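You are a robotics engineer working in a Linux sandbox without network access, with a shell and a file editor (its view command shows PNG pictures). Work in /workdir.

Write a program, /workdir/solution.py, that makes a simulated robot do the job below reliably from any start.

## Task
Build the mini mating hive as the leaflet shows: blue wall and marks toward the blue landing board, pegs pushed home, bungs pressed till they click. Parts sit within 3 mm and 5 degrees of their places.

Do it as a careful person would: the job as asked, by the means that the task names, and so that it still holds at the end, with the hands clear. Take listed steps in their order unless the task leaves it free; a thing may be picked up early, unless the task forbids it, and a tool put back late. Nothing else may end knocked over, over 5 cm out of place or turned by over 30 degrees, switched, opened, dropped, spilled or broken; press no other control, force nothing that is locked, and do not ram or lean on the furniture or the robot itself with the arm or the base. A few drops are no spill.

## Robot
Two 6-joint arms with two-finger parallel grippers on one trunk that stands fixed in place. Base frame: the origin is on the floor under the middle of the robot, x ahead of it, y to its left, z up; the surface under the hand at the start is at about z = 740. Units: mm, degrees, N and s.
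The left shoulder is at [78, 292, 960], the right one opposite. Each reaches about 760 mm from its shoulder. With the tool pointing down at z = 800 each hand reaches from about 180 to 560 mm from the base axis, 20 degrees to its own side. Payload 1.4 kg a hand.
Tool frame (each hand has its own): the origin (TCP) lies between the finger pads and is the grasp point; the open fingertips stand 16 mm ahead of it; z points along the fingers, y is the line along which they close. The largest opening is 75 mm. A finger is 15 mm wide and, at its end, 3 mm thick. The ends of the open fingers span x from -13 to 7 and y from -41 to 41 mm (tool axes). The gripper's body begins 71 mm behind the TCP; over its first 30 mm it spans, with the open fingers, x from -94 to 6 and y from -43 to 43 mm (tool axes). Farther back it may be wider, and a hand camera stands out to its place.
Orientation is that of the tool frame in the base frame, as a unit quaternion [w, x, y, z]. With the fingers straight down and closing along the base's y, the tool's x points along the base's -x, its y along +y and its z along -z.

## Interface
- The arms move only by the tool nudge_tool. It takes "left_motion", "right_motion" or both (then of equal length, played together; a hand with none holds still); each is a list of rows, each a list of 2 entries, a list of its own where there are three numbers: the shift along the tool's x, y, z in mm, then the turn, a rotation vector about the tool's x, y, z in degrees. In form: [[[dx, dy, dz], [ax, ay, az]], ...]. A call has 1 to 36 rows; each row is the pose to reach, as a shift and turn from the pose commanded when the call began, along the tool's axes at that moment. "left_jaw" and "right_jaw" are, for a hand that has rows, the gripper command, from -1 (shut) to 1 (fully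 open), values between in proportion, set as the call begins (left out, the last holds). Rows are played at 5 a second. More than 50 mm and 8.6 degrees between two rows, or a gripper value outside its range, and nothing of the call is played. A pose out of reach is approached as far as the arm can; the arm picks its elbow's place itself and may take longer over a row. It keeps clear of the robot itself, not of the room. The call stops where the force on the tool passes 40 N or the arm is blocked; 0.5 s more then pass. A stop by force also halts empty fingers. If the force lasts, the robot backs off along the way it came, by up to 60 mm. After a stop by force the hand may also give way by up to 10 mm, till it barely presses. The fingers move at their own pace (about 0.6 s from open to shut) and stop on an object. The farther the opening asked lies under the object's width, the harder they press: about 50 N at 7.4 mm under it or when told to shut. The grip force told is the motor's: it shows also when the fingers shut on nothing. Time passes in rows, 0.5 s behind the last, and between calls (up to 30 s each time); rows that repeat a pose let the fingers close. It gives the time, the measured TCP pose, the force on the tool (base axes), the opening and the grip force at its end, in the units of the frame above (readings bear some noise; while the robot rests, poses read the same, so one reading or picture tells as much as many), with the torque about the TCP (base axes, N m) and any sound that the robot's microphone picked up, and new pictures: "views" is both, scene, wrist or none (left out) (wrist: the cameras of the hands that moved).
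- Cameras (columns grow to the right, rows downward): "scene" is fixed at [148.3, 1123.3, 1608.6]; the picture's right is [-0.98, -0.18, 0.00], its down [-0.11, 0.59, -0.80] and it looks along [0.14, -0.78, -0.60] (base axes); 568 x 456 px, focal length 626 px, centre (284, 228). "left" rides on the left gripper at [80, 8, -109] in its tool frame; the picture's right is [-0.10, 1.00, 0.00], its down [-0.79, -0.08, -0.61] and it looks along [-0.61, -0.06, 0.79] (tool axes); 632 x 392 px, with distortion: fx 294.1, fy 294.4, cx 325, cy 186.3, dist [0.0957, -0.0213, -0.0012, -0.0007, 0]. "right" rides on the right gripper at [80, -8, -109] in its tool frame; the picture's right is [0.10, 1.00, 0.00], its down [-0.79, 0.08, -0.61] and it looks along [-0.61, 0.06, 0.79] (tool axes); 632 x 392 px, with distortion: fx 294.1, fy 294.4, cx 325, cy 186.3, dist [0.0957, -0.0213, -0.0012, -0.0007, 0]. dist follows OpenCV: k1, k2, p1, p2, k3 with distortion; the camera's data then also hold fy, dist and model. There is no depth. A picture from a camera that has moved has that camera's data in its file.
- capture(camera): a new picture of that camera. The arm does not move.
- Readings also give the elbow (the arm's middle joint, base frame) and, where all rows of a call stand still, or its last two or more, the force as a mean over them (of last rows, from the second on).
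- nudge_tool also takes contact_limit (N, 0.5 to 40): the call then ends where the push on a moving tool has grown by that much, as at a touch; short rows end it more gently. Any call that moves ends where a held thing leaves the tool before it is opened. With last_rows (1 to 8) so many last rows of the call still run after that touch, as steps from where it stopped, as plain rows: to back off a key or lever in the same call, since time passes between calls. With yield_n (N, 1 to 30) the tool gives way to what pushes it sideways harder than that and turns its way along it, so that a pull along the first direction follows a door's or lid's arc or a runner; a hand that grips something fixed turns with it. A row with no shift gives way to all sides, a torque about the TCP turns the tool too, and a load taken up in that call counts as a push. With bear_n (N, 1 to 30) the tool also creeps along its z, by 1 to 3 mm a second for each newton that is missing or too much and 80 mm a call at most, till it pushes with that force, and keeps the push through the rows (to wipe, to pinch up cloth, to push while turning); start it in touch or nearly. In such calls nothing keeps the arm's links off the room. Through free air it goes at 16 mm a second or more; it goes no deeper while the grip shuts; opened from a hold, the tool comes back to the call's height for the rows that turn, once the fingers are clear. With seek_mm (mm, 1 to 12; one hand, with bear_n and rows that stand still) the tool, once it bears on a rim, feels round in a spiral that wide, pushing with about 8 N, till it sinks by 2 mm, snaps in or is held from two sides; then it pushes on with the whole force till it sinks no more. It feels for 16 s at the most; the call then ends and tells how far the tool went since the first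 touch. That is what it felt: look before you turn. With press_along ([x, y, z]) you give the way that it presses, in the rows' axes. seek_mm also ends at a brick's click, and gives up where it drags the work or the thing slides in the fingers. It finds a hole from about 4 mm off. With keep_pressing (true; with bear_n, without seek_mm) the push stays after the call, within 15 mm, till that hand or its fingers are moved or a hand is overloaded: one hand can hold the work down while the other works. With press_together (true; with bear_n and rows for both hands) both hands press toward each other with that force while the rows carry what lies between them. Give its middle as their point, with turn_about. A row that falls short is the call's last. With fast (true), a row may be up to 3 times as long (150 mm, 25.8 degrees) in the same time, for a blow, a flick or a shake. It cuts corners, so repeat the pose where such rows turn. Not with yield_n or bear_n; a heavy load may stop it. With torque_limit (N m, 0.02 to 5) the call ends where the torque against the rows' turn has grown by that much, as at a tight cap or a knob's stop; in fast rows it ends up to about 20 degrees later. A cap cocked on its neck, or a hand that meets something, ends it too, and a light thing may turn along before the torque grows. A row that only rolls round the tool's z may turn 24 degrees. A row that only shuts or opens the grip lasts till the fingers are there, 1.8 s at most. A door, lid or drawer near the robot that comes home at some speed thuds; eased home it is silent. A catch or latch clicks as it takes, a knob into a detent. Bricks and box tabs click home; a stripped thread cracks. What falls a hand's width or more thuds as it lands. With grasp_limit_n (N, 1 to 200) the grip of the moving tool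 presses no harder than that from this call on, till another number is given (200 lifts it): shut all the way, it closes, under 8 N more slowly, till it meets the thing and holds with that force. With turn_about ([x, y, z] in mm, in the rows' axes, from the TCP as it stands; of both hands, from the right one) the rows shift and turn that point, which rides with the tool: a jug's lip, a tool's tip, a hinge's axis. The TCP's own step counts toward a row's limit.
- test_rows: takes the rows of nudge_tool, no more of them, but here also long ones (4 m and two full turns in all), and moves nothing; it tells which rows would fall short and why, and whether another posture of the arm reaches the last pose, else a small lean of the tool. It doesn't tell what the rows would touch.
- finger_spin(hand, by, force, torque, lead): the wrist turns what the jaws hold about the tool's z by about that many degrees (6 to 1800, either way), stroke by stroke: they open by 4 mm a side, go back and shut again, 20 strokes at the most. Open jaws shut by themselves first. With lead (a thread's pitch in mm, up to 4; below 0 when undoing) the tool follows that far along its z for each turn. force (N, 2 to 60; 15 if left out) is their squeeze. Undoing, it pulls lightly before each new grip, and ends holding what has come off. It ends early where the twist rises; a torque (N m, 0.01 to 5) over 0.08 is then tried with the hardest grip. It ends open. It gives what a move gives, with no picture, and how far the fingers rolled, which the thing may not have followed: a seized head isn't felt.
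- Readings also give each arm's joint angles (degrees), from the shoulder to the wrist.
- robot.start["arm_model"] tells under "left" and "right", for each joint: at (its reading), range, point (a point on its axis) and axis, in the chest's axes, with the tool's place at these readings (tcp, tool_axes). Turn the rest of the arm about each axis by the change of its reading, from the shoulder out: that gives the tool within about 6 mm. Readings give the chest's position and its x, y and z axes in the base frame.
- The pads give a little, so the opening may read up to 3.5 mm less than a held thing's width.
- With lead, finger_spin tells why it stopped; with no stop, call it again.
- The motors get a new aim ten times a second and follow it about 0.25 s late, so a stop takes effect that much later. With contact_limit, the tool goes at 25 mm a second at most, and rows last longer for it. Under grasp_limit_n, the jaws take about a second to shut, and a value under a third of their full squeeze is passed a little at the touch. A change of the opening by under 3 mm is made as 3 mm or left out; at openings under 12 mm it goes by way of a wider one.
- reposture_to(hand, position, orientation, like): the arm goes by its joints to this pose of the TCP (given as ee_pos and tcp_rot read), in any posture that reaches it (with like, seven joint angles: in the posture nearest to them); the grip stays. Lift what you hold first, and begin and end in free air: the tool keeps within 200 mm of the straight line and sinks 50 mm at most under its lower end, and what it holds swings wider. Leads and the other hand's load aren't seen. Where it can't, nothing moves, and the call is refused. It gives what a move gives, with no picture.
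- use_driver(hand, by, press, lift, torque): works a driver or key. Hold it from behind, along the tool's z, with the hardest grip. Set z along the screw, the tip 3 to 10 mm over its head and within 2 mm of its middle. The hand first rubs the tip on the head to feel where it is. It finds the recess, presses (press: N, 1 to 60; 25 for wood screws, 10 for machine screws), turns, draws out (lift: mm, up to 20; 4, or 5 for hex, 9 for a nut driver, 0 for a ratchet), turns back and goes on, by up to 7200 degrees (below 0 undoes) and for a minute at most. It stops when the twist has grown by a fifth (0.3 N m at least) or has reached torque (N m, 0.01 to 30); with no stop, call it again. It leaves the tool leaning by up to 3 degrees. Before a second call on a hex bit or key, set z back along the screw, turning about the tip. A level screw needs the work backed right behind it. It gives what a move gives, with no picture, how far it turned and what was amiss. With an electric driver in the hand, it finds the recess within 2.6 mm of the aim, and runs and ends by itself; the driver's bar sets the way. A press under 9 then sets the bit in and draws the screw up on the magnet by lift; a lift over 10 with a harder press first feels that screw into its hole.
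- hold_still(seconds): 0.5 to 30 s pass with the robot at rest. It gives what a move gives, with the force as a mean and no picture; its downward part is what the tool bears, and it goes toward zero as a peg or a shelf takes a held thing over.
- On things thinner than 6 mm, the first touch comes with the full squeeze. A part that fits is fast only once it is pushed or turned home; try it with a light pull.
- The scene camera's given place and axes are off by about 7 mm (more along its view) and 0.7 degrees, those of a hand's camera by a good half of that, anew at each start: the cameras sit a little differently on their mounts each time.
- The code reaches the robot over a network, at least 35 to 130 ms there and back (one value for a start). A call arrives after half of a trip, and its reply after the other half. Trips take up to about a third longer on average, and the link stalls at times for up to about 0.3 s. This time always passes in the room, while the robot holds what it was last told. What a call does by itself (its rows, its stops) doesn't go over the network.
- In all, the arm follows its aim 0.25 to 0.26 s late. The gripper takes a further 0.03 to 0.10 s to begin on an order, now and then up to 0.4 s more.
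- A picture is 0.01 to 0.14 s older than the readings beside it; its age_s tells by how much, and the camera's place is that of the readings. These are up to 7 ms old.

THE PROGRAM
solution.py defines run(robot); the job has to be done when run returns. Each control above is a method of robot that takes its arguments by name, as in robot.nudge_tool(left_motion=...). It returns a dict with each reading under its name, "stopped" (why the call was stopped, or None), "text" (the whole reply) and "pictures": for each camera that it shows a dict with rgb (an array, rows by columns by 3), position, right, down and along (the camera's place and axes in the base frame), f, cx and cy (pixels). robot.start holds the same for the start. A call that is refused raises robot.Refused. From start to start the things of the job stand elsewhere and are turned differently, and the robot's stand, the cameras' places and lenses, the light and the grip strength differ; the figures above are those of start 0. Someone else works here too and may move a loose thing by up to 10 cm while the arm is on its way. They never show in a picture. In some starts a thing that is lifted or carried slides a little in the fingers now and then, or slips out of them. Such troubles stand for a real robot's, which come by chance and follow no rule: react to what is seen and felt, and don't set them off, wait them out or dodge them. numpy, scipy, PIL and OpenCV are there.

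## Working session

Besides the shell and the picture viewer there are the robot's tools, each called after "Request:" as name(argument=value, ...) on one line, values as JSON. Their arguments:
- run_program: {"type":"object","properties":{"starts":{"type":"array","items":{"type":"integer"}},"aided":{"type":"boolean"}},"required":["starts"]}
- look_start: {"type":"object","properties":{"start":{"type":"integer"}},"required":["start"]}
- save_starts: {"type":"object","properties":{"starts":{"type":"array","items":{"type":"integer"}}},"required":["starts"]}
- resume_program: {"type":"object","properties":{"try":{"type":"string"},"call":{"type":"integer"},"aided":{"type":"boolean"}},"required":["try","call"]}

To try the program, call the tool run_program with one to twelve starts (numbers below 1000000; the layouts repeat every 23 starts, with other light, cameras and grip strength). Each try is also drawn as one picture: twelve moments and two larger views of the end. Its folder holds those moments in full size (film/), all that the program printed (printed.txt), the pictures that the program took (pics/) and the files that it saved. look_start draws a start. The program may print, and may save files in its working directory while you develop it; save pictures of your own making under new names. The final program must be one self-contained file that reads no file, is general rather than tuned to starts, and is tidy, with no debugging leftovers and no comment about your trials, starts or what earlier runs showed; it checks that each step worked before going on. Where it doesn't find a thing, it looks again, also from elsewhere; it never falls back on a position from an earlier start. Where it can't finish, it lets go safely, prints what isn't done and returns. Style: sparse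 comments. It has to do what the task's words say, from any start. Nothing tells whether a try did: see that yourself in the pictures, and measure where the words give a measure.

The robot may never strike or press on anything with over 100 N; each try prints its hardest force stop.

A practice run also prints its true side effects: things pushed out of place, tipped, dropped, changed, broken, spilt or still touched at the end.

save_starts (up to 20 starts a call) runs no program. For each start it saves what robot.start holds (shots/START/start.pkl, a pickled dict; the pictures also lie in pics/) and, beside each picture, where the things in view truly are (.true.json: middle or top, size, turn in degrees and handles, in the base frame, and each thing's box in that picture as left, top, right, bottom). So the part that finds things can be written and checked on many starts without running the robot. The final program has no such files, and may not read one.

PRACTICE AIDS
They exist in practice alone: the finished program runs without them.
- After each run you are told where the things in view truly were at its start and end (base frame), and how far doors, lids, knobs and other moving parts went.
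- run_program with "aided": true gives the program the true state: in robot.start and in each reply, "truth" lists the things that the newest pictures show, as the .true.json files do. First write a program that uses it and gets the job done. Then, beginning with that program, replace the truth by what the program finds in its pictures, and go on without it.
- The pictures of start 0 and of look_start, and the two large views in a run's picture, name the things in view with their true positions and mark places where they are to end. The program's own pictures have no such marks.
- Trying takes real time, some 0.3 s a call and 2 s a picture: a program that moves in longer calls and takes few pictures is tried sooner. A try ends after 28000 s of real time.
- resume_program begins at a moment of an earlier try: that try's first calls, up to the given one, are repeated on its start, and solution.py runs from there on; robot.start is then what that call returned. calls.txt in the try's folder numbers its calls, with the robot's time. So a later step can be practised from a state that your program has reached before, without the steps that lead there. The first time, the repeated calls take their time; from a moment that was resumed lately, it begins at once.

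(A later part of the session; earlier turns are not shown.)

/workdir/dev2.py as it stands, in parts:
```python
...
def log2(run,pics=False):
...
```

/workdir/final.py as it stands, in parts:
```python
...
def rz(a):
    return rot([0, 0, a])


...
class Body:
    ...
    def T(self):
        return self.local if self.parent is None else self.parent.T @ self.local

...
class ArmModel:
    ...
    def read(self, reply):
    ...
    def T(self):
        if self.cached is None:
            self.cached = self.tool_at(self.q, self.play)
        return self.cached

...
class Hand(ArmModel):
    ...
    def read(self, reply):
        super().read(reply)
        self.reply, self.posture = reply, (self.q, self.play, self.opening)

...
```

View /workdir/v/au_100_101.png

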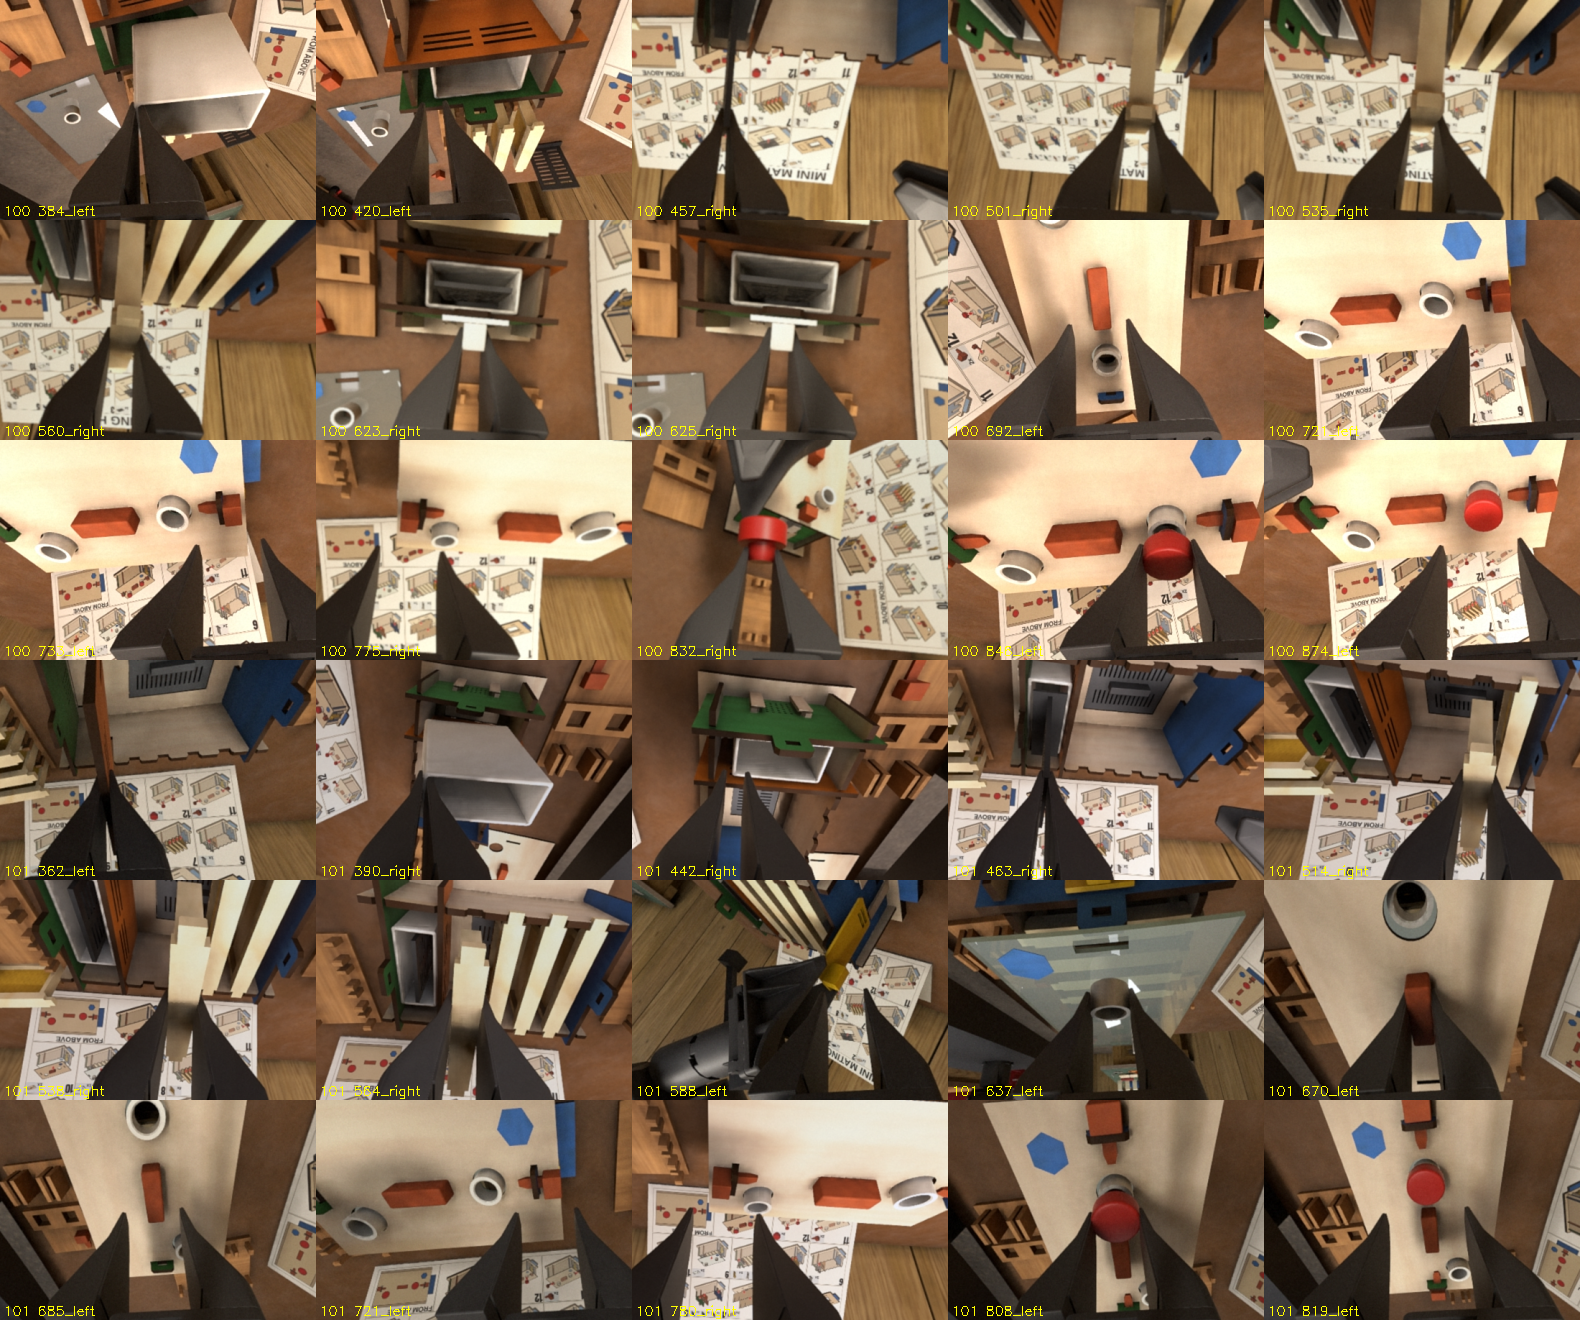

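View /workdir/v/au_102_103.png

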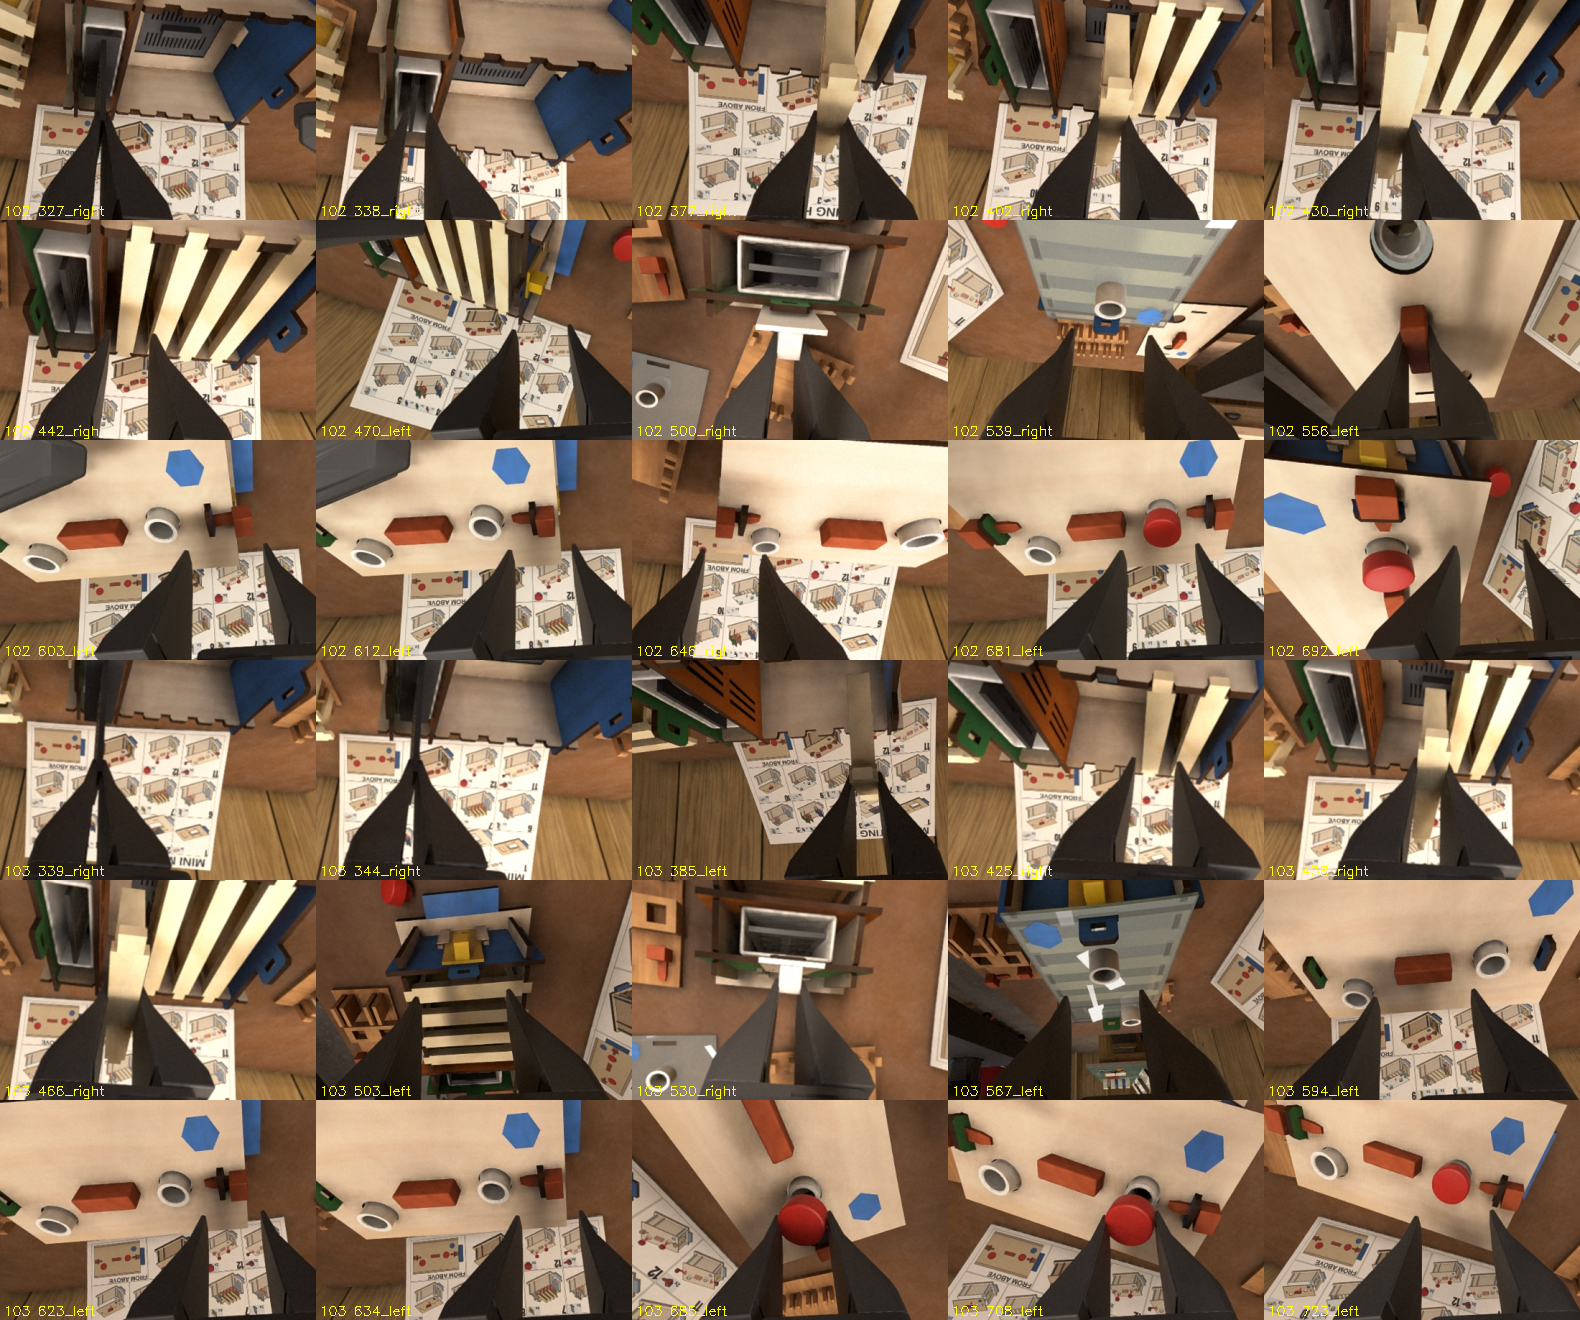

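View /workdir/v/au_104_105.png

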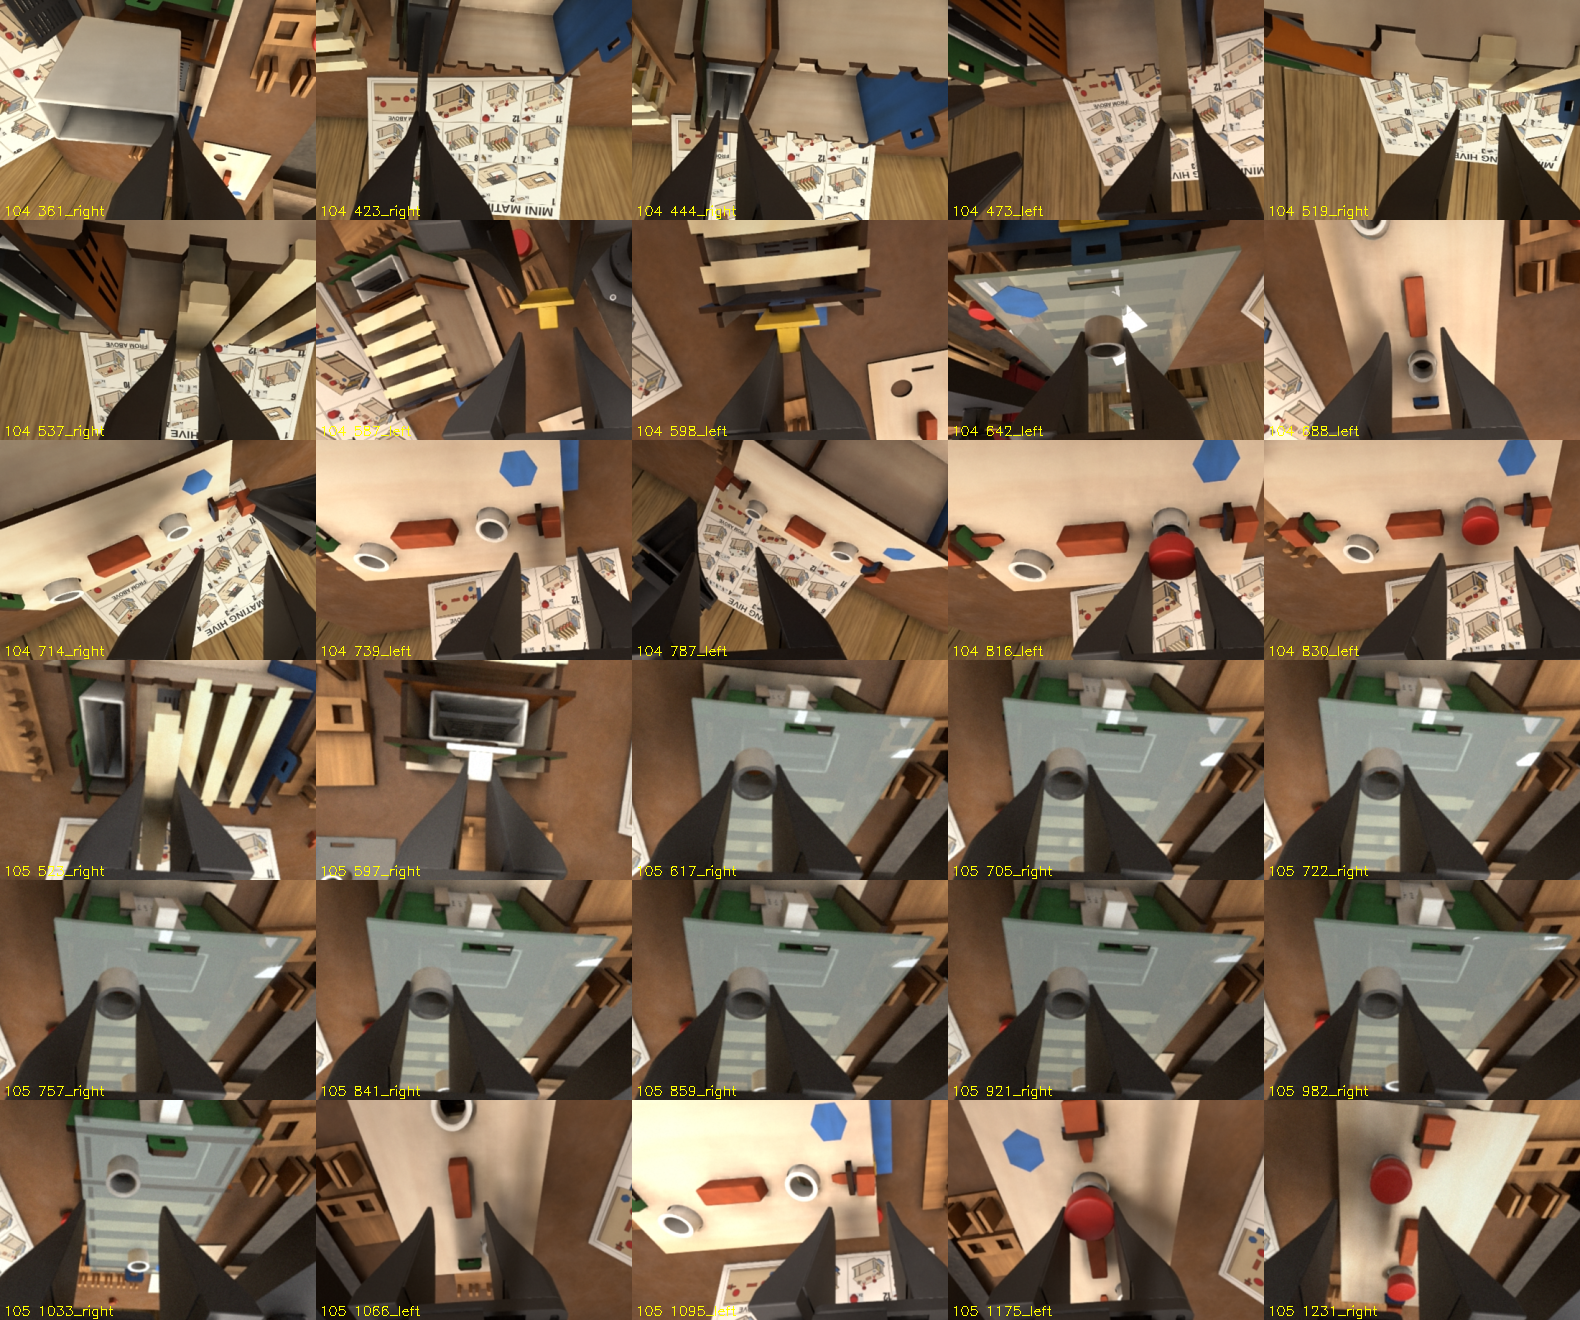

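View /workdir/v/au_106_107.png

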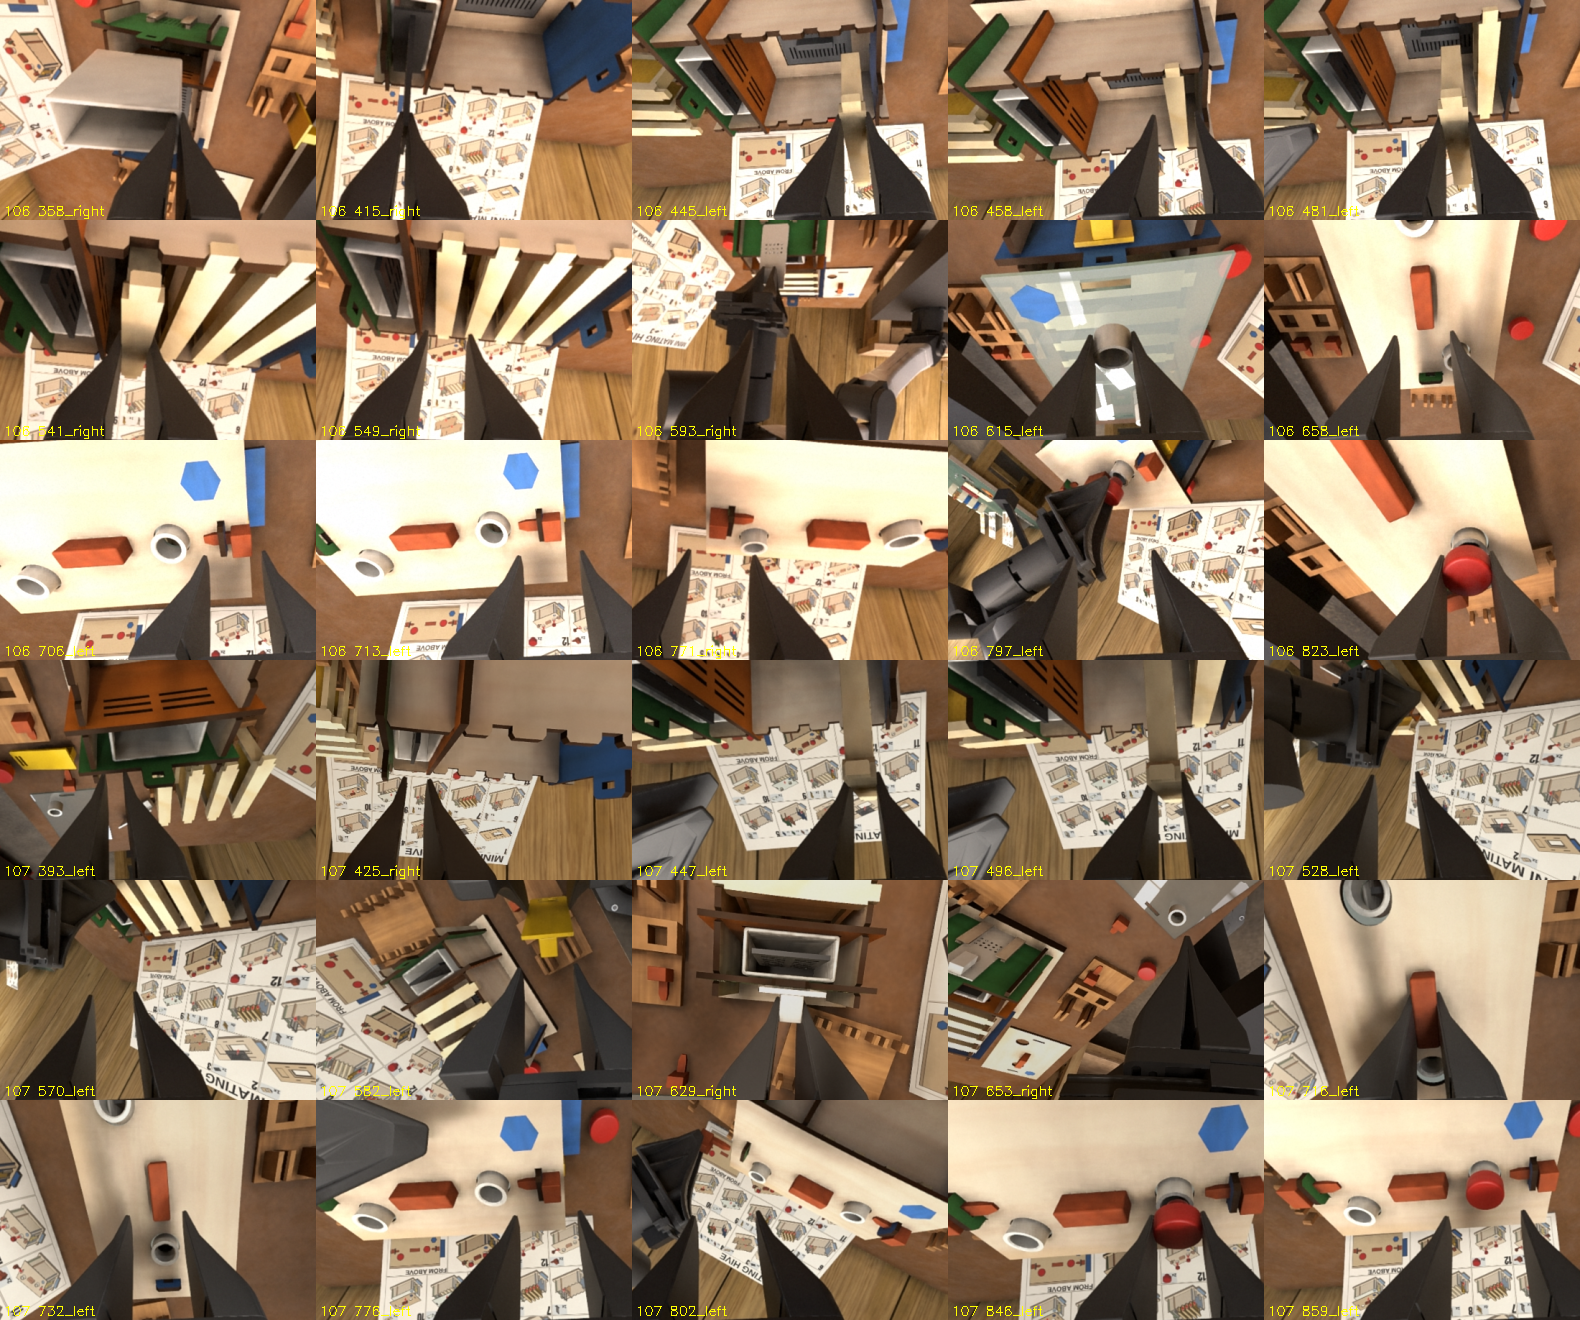

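View /workdir/v/au_108_109.png

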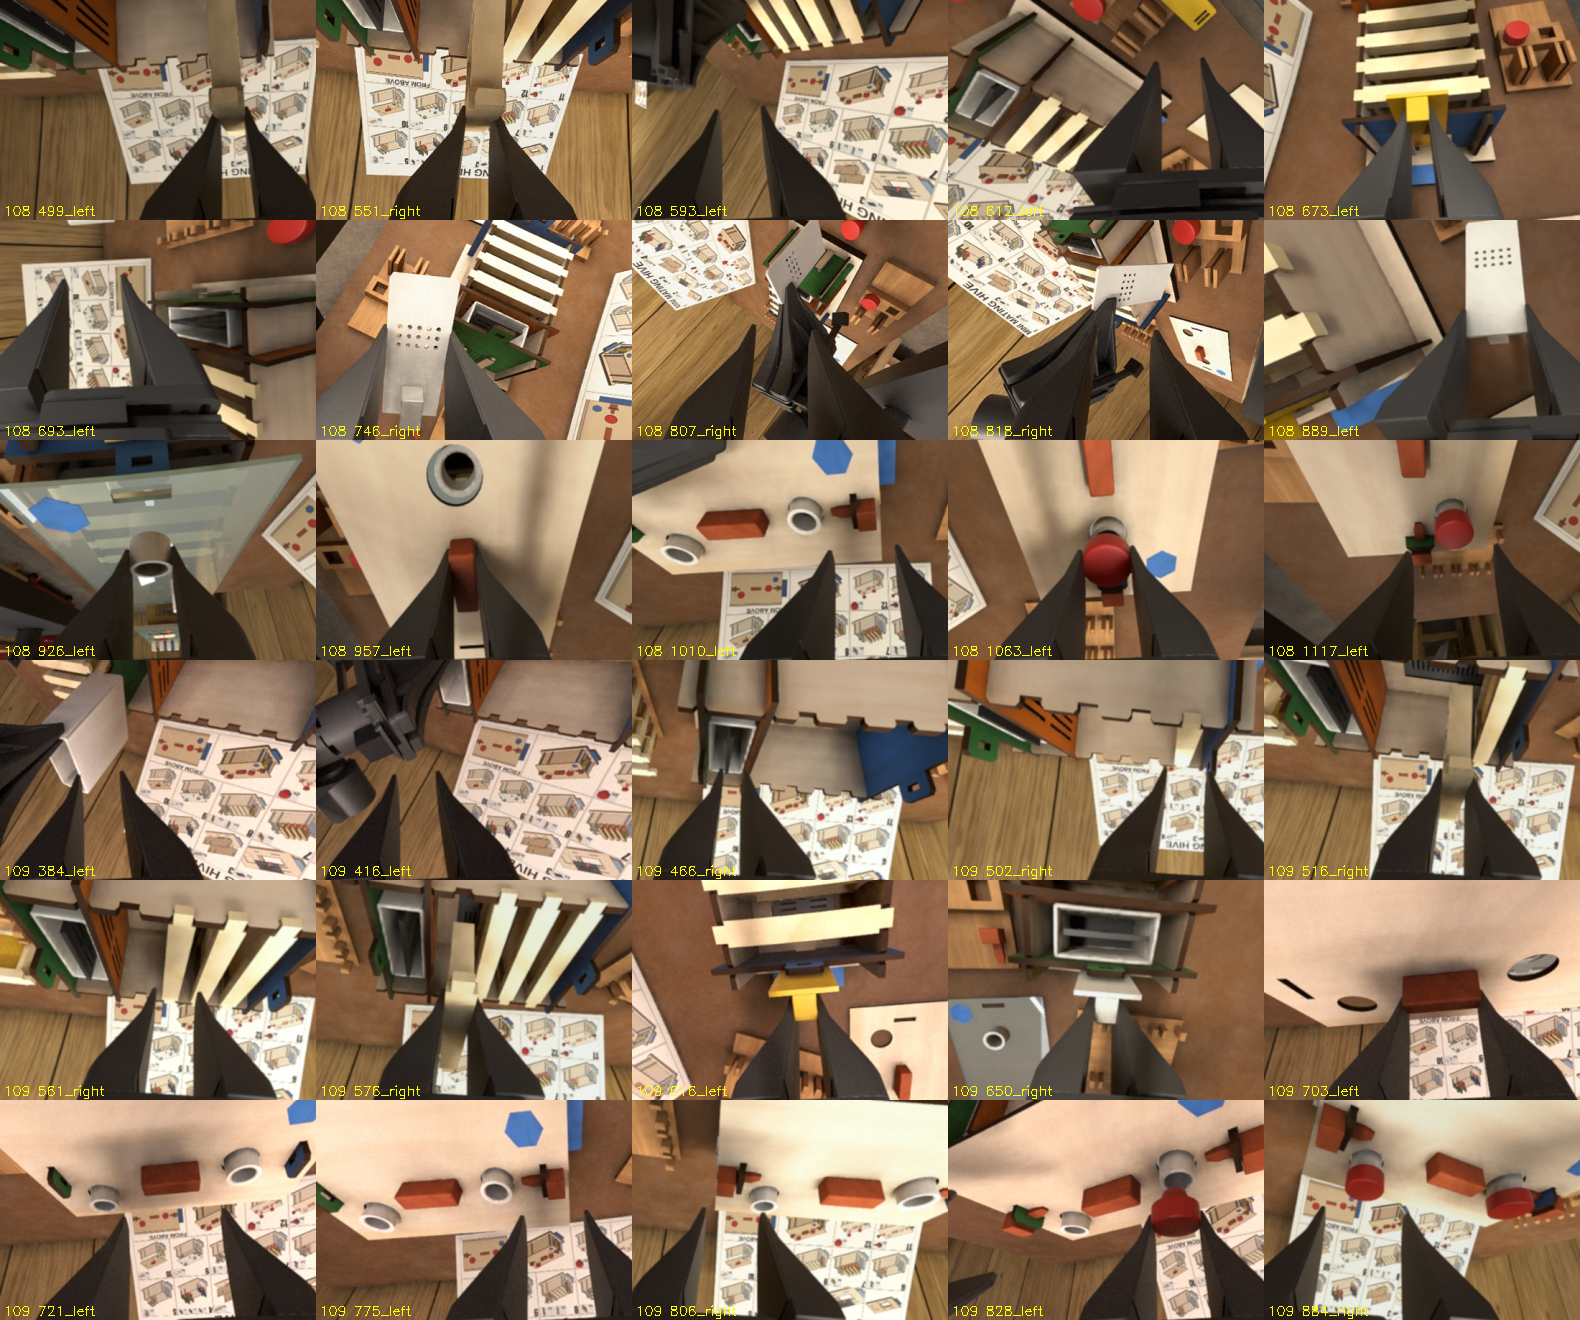

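View /workdir/v/au_110_111.png

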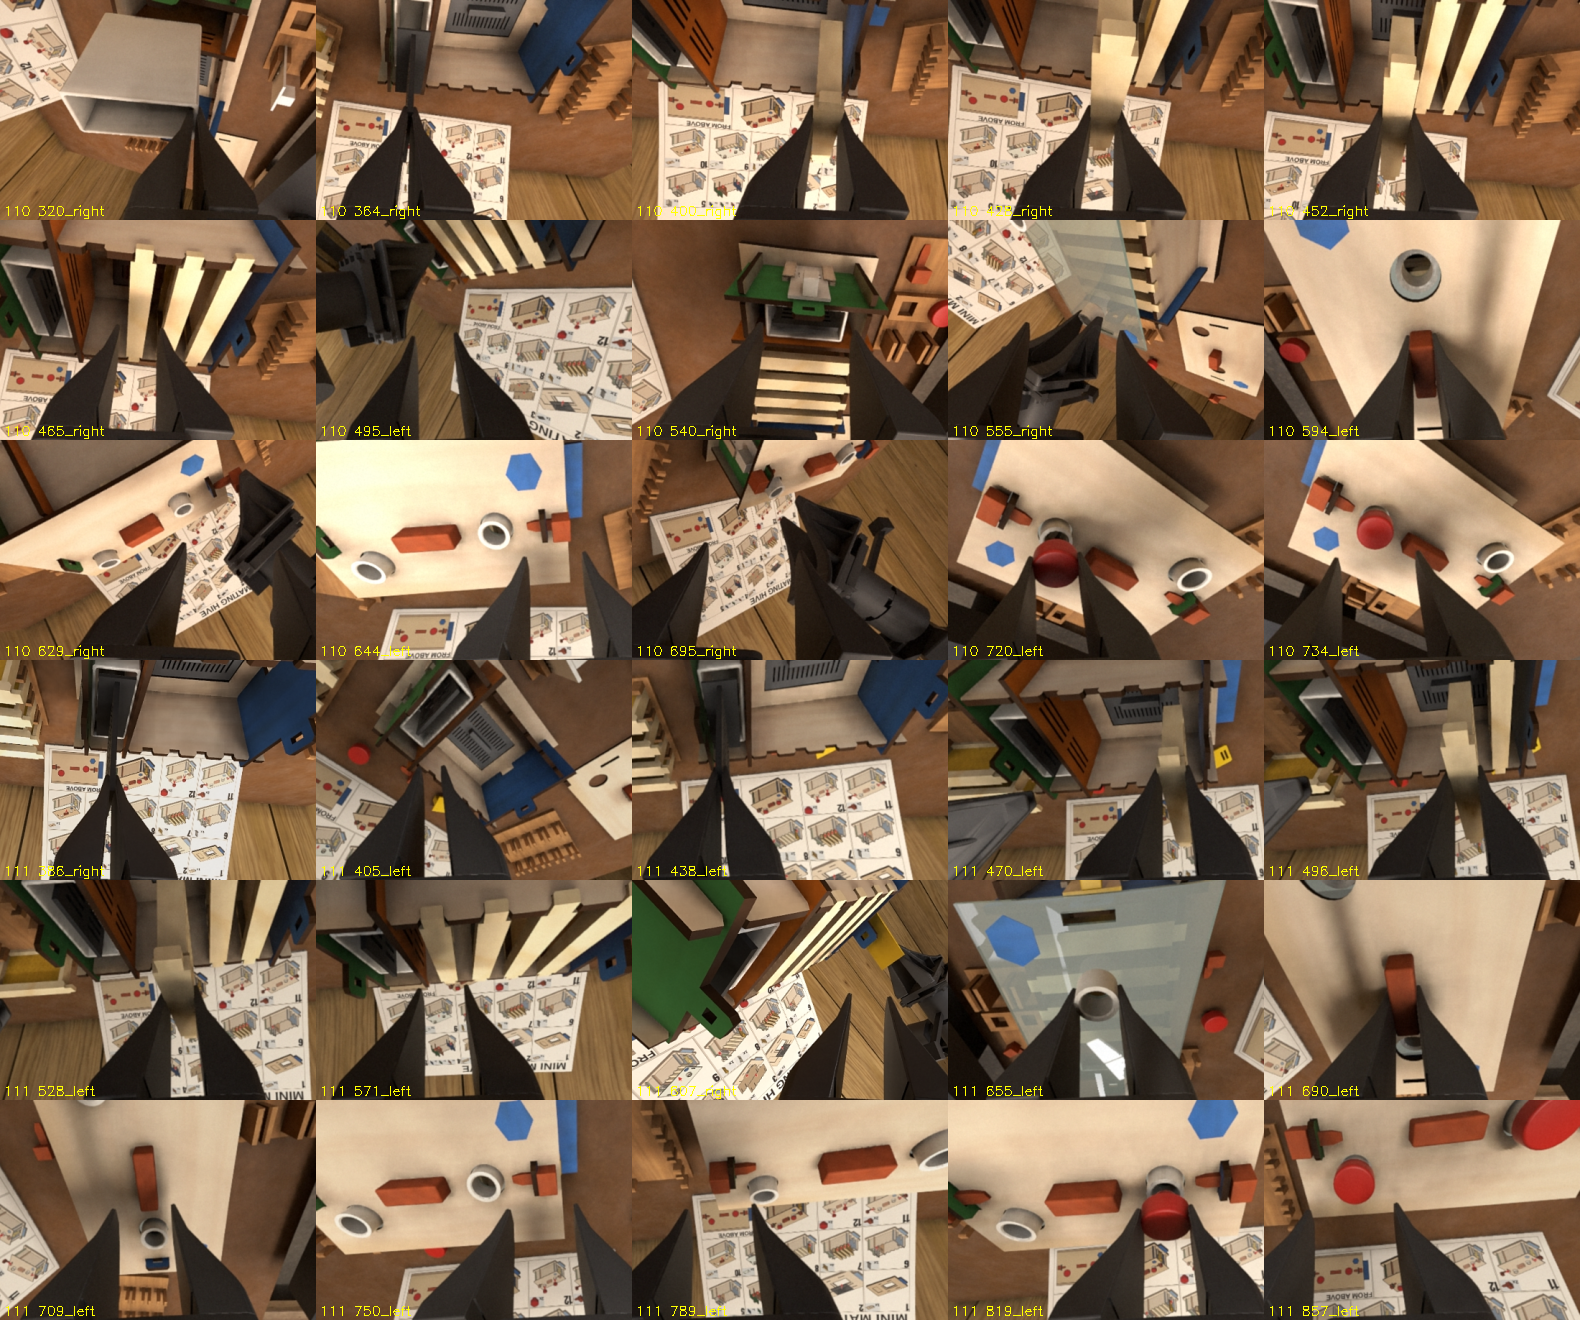

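```bash
cd /workdir && ls runs/028_start103/pics/*.png | tail -42 | xargs -n1 basename | tr '\n' ' '; echo; grep -n "peg" src/c_parts.py src/k_fit.py src/j_route.py src/i_site.py | cut -c1-220; cat tr.py | head -40
```

```text
623_left.png 625_left.png 634_left.png 636_right.png 638_right.png 642_right.png 645_left.png 645_right.png 648_left.png 648_right.png 659_left.png 659_right.png 662_right.png 664_right.png 671_right.png 673_left.png 675_left.png 681_left.png 685_left.png 685_right.png 687_left.png 687_right.png 700_left.png 702_right.png 704_right.png 708_left.png 708_right.png 710_left.png 710_right.png 712_left.png 712_right.png 723_left.png 723_right.png 725_left.png 727_left.png 731_left.png 735_left.png 735_right.png 737_left.png 737_right.png 750_left.png 750_right.png 
src/c_parts.py:111:def peg_shape():
src/k_fit.py:166:        """Lands a peg's tip just before its hole and slides it in as far as it goes easily."""
src/k_fit.py:176:                self.report(f"ENTER peg {'ok' if self.places(self.middle) @ inward > 4.5 - gate else 'no'}")  #dev
src/k_fit.py:183:        raise Trouble("the peg does not go in")
src/j_route.py:23:         *[Seat("peg", pose([105 * s, 0, 123], rz(90 + 90 * s)), [23.5], (1, 1.2), (end,), way=np.array([s, 0, 0])) for s, end in zip((-1, 1), ENDS)],
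src/i_site.py:29:            ("white slide", slide_shape(WHITE), 1), ("bung", bung_shape(), 2), ("peg", peg_shape(), 2)) for _ in range(count)]
src/i_site.py:30:        self.small_parts = self.named("yellow slide", "white slide", "bung", "peg")
src/i_site.py:215:        for part in self.named("bung", "peg"):
exec(open('dev2.py').read())
def rel(t):
    """truth in the floor's frame"""
    f=[x for x in t if x['name']=='hive floor']
    return f[0] if f else None
def show(run,ns,names):
    fl=None;last={}
    for o in log2(run):
        t=o.get('truth')
        if not t: continue
        fl=rel(t) or fl
        if fl is None or not ns(o['n']): continue
        R=rz(fl['yaw']);c=np.array(fl['centre'])+12.5*R[:,0]
        s=' | '.join(f"{x['name'].split()[-1]} {(R.T@(np.array(x['centre'])-c))[:2].round(1)} z{x['foot_top_z'][0]-740:.0f}..{x['foot_top_z'][1]-740:.0f} yaw{(x['yaw']-fl['yaw']+45)%90-45:.0f} t{x['tilt']}" for x in t if any(k in x['name'] for k in names))
        if s and s!=last.get(0): print(o['n'],s)
        last[0]=s
if __name__=='__main__':
    a,b=int(sys.argv[2]),int(sys.argv[3]);show(sys.argv[1],lambda n:a<=n<=b,sys.argv[4:])
```

```bash
cd /workdir && cat src/k_fit.py
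```

```text
# ---------------------------------------------------------------- fitting a held part

PRELOAD = 2.2


class Fitting:
    """Leads a held part to a seat on a base. A place is an offset from the seat in the base's axes; a dip lowers the +x and +y sides."""

    def __init__(self, site, hand, base, seat):
        self.site, self.hand, self.part, self.base, self.seat, self.eyes = site, hand, hand.load, base, seat, [hand]
        corners = self.part.shape.vertices
        heights = apply(seat.pose, corners)[:, 2]
        self.foot = corners[heights < heights.min() + 4.5]
        self.middle = (self.foot.min(0) + self.foot.max(0)) / 2

    def goal(self, place=np.zeros(3), dip=(0, 0)):
        pivot = pose(apply(self.seat.pose, self.middle))
        return self.base.T @ pose(place + self.site.host_offset(self.seat)) @ pivot @ pose(R=rot([-dip[1], dip[0], 0])) @ inv(pivot) @ self.seat.pose

    def tool(self, *where):
        return self.goal(*where) @ inv(self.part.local)

    def places(self, points, T=None):
        return (apply(self.part.T if T is None else T, points) - apply(self.goal(), points)) @ self.base.T[:3, :3]

    def level(self):
        return self.places(self.foot)[:, 2].max()

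    def contact(self):
        """The lowest point of the foot, in the tool's frame."""
        return apply(self.part.local, np.average(self.foot, 0, np.exp(-self.foot @ self.part.T[2, :3])))

    def report(self, word):  #dev
        say("   " + word, round(self.level(), 1), self.places(self.middle).round(1), rotvec(self.base.T[:3, :3].T @ self.part.T[:3, :3] @ self.seat.pose[:3, :3].T).round(1), "F", self.hand.reply[self.hand.name + "_wrist_force"], "floor", self.site.floor.T[:2, 3].round(1))  #dev

    def come_down(self, place, dip, points, beyond, in_sight=True):
        """Lines the part up just above a place. Gives the postures in which the shoulder alone takes it there and beyond."""
        hand = self.hand
        place = place - self.places(self.foot, self.goal(dip=dip))[:, 2].min() * UP
        hand.glide(self.tool(place + STANDOFF * UP, dip), free=self.level() > max(self.seat.gates, default=0) + 9 and place[2] >= max(self.seat.gates, default=0))
        for _ in range(3):
            if in_sight and not self.site.check_load(hand, self.eyes):
                raise Mislaid(self.part)
            self.report("line")  #dev
            before = hand.link
            step = hand.aim(apply(self.part.local, points), apply(self.goal(place, dip), points), self.base.T[:3, :3].T,
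                            np.r_[self.seat.slack, 1.5], hand.angles_for(self.tool(place, dip)), beyond)
            if abs(hand.link - before).max() < .15:
                break
        return hand.link + np.outer([.3, .65, 1, 1], step)

    def land(self, place, dip, points):
        self.hand.drive(self.come_down(place, dip, points, 5))
        for _ in range(3):
            self.report("land")  #dev
            if self.places(self.foot)[:, 2].min() < place[2] + .6:
                break
            self.hand.bear(self.contact(), -PRELOAD * UP)

    def sweep(self, way, end, caught=-np.inf):
        """Slides the landed part along a way until it is at the end, is held up or has dropped in."""
        pull, direction = .6, self.base.T[:3, :3] @ way
        for _ in range(11):
            before = self.places(self.middle) @ way
            if before > end or self.level() < caught or pull > (2.2 if before > end - 2 else 3.2):
                break
            self.hand.bear(self.contact(), pull * direction - PRELOAD * UP, 3 * direction)
            self.report(f"sweep {way[:2]} {pull:.1f}")  #dev
            pull += .5 * (self.places(self.middle) @ way < before + 1.2)

    def choose_sweeps(self, hover):
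        """The dip that the arm can hold, and the ways to sweep: the wrist should lift the part rather than dig it in, and the held side land first."""
        hand, seat, mouth = self.hand, self.seat, max(self.seat.gates, default=0) * UP
        q = hand.angles_for(self.tool(mouth))
        easy = [hand.rises(q, apply(self.part.local, self.middle), way) for way in self.base.T[:3, :2].T] if np.isfinite(q).all() else 1
        options, held_side = np.array(list(itertools.product((1, -1), repeat=2))), (seat.pose @ inv(self.part.local) - seat.pose)[1, 3]
        for dip in np.outer([1, .5, 0], seat.dip):
            tools = np.array([[self.tool(place, signs * dip) for place in (mouth, mouth + 15 * UP, hover)] for signs in options])
            costs = strain(hand.angles_for(tools)).max(1) + (options != easy) @ np.where(seat.shy, .4, .001) - options[:, 1] * held_side * dip[1] / 250
            if costs.min() < np.inf:
                break
        best = options[costs.argmin()]
        return dip, (best, -best if costs[(options == -best).all(1)][0] < np.inf else best)

    def enter(self, gate, dip, choices):
        """Passes a gate: straight, by landing short of the opening and sliding across it, or by trying places round it."""
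        hand, seat = self.hand, self.seat
        points, tilt = self.foot if gate == seat.gates[0] else self.part.shape.vertices, np.array([0, seat.tilt * (gate > 50)])
        snug, spread = any(seat.shy) and gate == seat.gates[-1], np.ptp(self.places(self.foot, self.goal(dip=tilt))[:, 2]) / 2
        deep, spiral = max(gate - 7, -2) - spread, (.6 * n ** .5 * np.array([np.cos(2.4 * n), np.sin(2.4 * n)]) * seat.slack for n in itertools.count())

        def inside():
            return self.level() < gate - seat.bite

        for attempt in range(6):
            shy = np.array(seat.shy) if snug else 2.5 * (np.argsort(np.argsort(seat.slack)) == attempt % 3 - 1)
            signs = choices[attempt // 3]
            if shy.any():
                self.land(np.r_[-signs * shy, gate], signs * dip * snug + tilt, points)
                for axis in np.flatnonzero(shy):
                    self.sweep(signs[axis] * np.eye(3)[axis], 2, gate - 3)
                for push in (1.5, -1.5, -3):
                    hand.glide(self.tool(np.r_[push * signs * (shy > 0), deep], tilt), free=False)
                    self.report(f"pushed {push}")  #dev
                    if inside():
                        break
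            else:
                arc = self.come_down(gate * UP, tilt, points, 1.5)
                hand.drive(np.vstack([arc, hand.line(arc[-1], self.tool(deep * UP, tilt))]))
            self.report(f"ENTER {self.part.name} {gate} try {attempt} {'ok' if inside() else 'no'}")  #dev
            for offset in itertools.islice(spiral, 4):
                if not inside():
                    rise = hand.line(hand.link, self.tool(np.r_[offset, gate + spread + 3], tilt))
                    hand.drive(np.vstack([rise, hand.line(rise[-1], self.tool(np.r_[offset, deep], tilt))]))
                    self.report(f"PECK {self.part.name} {offset.round(1)} {'ok' if inside() else 'no'}")  #dev
            if inside():
                return
            hand.glide(pose(3 * UP) @ hand.T, free=False)
        raise Trouble(f"the {self.part.name} does not go in")

    def follow_wall(self):
        """Sets a slide's lower edge against its wall, which then leads it into the guides."""
        hand, (gate,), outward = self.hand, self.seat.gates, unit(np.multiply(self.seat.hover, [1, 1, 0]))
        for _ in range(4):
            for _ in range(3):
                hand.glide(self.tool((gate + 8) * UP - 2.5 * outward, 1.5 * outward[:2]), free=False)
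                self.site.check_load(hand, self.eyes)
                self.report("wall")  #dev
                place = self.places(self.middle)
                if place @ outward < .3 and abs(place[1]) < 2:
                    break
            hand.glide(self.tool((gate - 12) * UP - 2 * outward, 1.5 * outward[:2]), free=False)
            self.site.check_load(hand, self.eyes)
            inside = self.level() < gate - 4 and self.places(self.middle) @ outward < 3
            self.report(f"ENTER {self.part.name} {'ok' if inside else 'no'}")  #dev
            if inside:
                return
            hand.glide(pose((gate + 8 - self.level()) * UP) @ hand.T, free=False)
        raise Trouble(f"the {self.part.name} does not go in")

    def lower(self, stop):
        hand, point = self.hand, apply(self.part.local, self.middle)
        if self.seat.name == "ladder":
            hand.drive(self.come_down(UP, (0, 0), self.foot, 0, in_sight=False))
            self.report("set down")  #dev
            stop += 2
        for depth in (1.5, 5)[:1 + bool(self.seat.gates)]:
            if self.level() > stop + 1:
                hand.glide(self.tool((stop - depth) * UP), free=False)
                self.report("lowered")  #dev
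        if self.seat.name == "bung":
            with contextlib.suppress(Trouble):
                hand.click_home(point)
            if not hand.clicked:
                raise Trouble("the bung does not click")
            return
        for force in (4, 8):
            if self.seat.gates and self.level() > stop + 1.5:
                hand.bear(point, -force * UP)
                self.report(f"pressed {force}")  #dev
        if self.seat.gates and self.level() > stop + self.seat.sink:
            raise Trouble(f"the {self.part.name} is stuck")

    def slide_in(self):
        """Lands a peg's tip just before its hole and slides it in as far as it goes easily."""
        inward, (gate,) = -self.seat.way, self.seat.gates
        try:
            for _ in range(4):
                self.land(-(gate + 2) * inward, 2 * inward, self.foot)
                self.sweep(inward, 4 - gate)
                for short in (11, 4):
                    if self.places(self.middle) @ inward > 2 - gate:
                        self.hand.glide(self.tool(-short * inward - UP), free=False)
                        self.report("slid")  #dev
                self.report(f"ENTER peg {'ok' if self.places(self.middle) @ inward > 4.5 - gate else 'no'}")  #dev
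                if self.places(self.middle) @ inward > 4.5 - gate:
                    return
                self.hand.glide(self.tool(-(gate + 3) * inward + .5 * UP), free=False)
        except Trouble:
            self.hand.glide(self.tool(-(gate + 3) * inward + .5 * UP), free=False)
            raise
        raise Trouble("the peg does not go in")

    def run(self, stop=0.):
        site, hand, part, base, seat = self.site, self.hand, self.part, self.base, self.seat
        shift = hover_shift(part.shape, base.T, seat, site.obstacles(part)) @ base.T[:3, :3]
        dip, sweeps = self.choose_sweeps(shift)
        hover = self.goal(shift, sweeps[0] * dip + [0, seat.tilt])
        site.travel(hand, hover @ inv(part.local))
        say("   q", hand.name, hand.link.round())  #dev
        part.shake(2)
        hand.clicked = False
        if seat.gates:
            base.shake(2)
            first, halfway, last = (self.goal(height * seat.way, (0, seat.tilt * height / seat.gates[0])) for height in (seat.gates[0] + 3, seat.gates[0] / 2, stop))
            self.eyes = site.post_watcher(hand, part, np.array([first, hover, halfway, last]))
        site.check_load(hand, self.eyes)
        if not seat.way[2]:
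            self.slide_in()
        elif "slide" in seat.name:
            self.follow_wall()
        else:
            for gate in seat.gates:
                self.enter(gate, dip, sweeps)
        if seat.way[2]:
            self.lower(stop)
        left_at = self.goal() if seat.way[2] else part.T
        site.clicked = hand.clicked
        hand.carry(None)
        part.reset(left_at, [1.2, 1.2, 1 + stop / 4, 1, 1, 1.5], base if seat.gates else None)
        site.release(hand, hand.width)
        base.shake(bool(seat.gates))
        if not site.confirm(part, self.eyes, LIKELY if seat.gates else DOUBTFUL) > 0:
            raise Mislaid(part)
```

```bash
cd /workdir && sed -n 105,125p src/c_parts.py; cat > pegs.py <<'E'
exec(open('dev2.py').read())
import glob
for run in sorted(glob.glob('runs/02[4-7]_start*')):
    try: L=log2(run.split('/')[1])
    except Exception as e: print(run,e); continue
    fl=None; seen={}
    for o in L:
        t=o.get('truth')
        if not t: continue
        f=[x for x in t if x['name']=='hive floor']; fl=f[0] if f else fl
        for x in t:
            if 'peg' in x['name'] and fl and x['centre'][2]>868:
                R=rz(fl['yaw']);c=np.array(fl['centre'])+12.5*R[:,0]; p=R.T@(np.array(x['centre'])-c)
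                if abs(p[1])<4 and 98<abs(p[0])<104 and x['centre'][2]<875:
                    seen.setdefault(np.sign(p[0]),[]).append((o['n'],round(p[0],1),round(p[1],1),round((x['yaw']-fl['yaw']+45)%90-45,1),x['tilt']))
    print(run[5:],*[f"{v[0]}->{v[-1][1:]}" for v in seen.values()])
E
python3 pegs.py 2>&1 | sed 's/np.float64//g' | tail -50
```

```text
def lid_shape():
    return top_plate(125, 75, 5, PLY, BURNT, [ring(x, y, 15.6) for x, y in COLLARS]).box(-21.6, 27.6, -7.5, 7.5, 5, 26.6, BRICK).grip("xy").done()


def peg_shape():
    shape = Shape().prism("z", 0, 4.9, [(0, -5), (16, -5), (24.4, -3), (24.4, 3), (16, 5), (0, 5)], BRICK).block(0, 24.4, -5, 5, 0, 5).grip("yz")
    return shape.box(-15.6, 0, -10, 10, 0, 19.7, BRICK).grip("xyz").done()


def bung_shape():
    shape = Shape().prism("z", 0, 14.5, ring(0, 0, 16.5), RED).prism("z", -12, 0, ring(0, 0, 8.7), RED, top=ring(0, 0, 10.2))
    shape.block(-16.5, 16.5, -16.5, 16.5, 0, 14.5).round_grip("x").block(-9.4, 9.4, -9.4, 9.4, -12, 0).round_grip("x")
    return shape.grip("z", -6, 6, -6, 6, -12, 14.5).done(range(0, 360, 18))


def small_rack_shape():
    shape = Shape().box(-24, 140, -44, 44, 0, 10, RACK).block(40, 76, -44, 44, 10, 25)
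    for y, s in itertools.product((26, -20), (1, -1)):
        shape.box(-17, 17, y + s * 3.8, y + s * 9, 10, 50, RACK)
024_start12
024_start13
024_start14
024_start15
024_start16
024_start17
024_start18
024_start19
024_start20
024_start21 (608, (-101.5), (0.4), 0.0, 0)->((-102.5), (0.4), 1.0, 0)
024_start22
024_start9
025_start11
025_start13
025_start14
025_start15
025_start16
025_start17
025_start19
025_start20
025_start22
025_start4
025_start5
025_start7 (739, (-102.0), (0.4), 0.0, 0)->((-101.8), (1.3), 0.0, 0)
026_start24
026_start26
026_start29
026_start30
026_start31
026_start34
026_start35
026_start38
026_start39
026_start40
026_start42
026_start45 (658, (-102.5), (1.1), -1.0, 0)->((-101.5), (1.1), -1.0, 0) (669, (101.6), (0.0), 0.0, 0)->((101.6), (0.0), -1.0, 0)
027_start23 (705, (101.5), (1.0), 1.0, 0)->((101.5), (1.0), 1.0, 0)
027_start25
027_start27
027_start28
027_start32
027_start33
027_start36
027_start37
027_start41
027_start43
027_start44
027_start61
```

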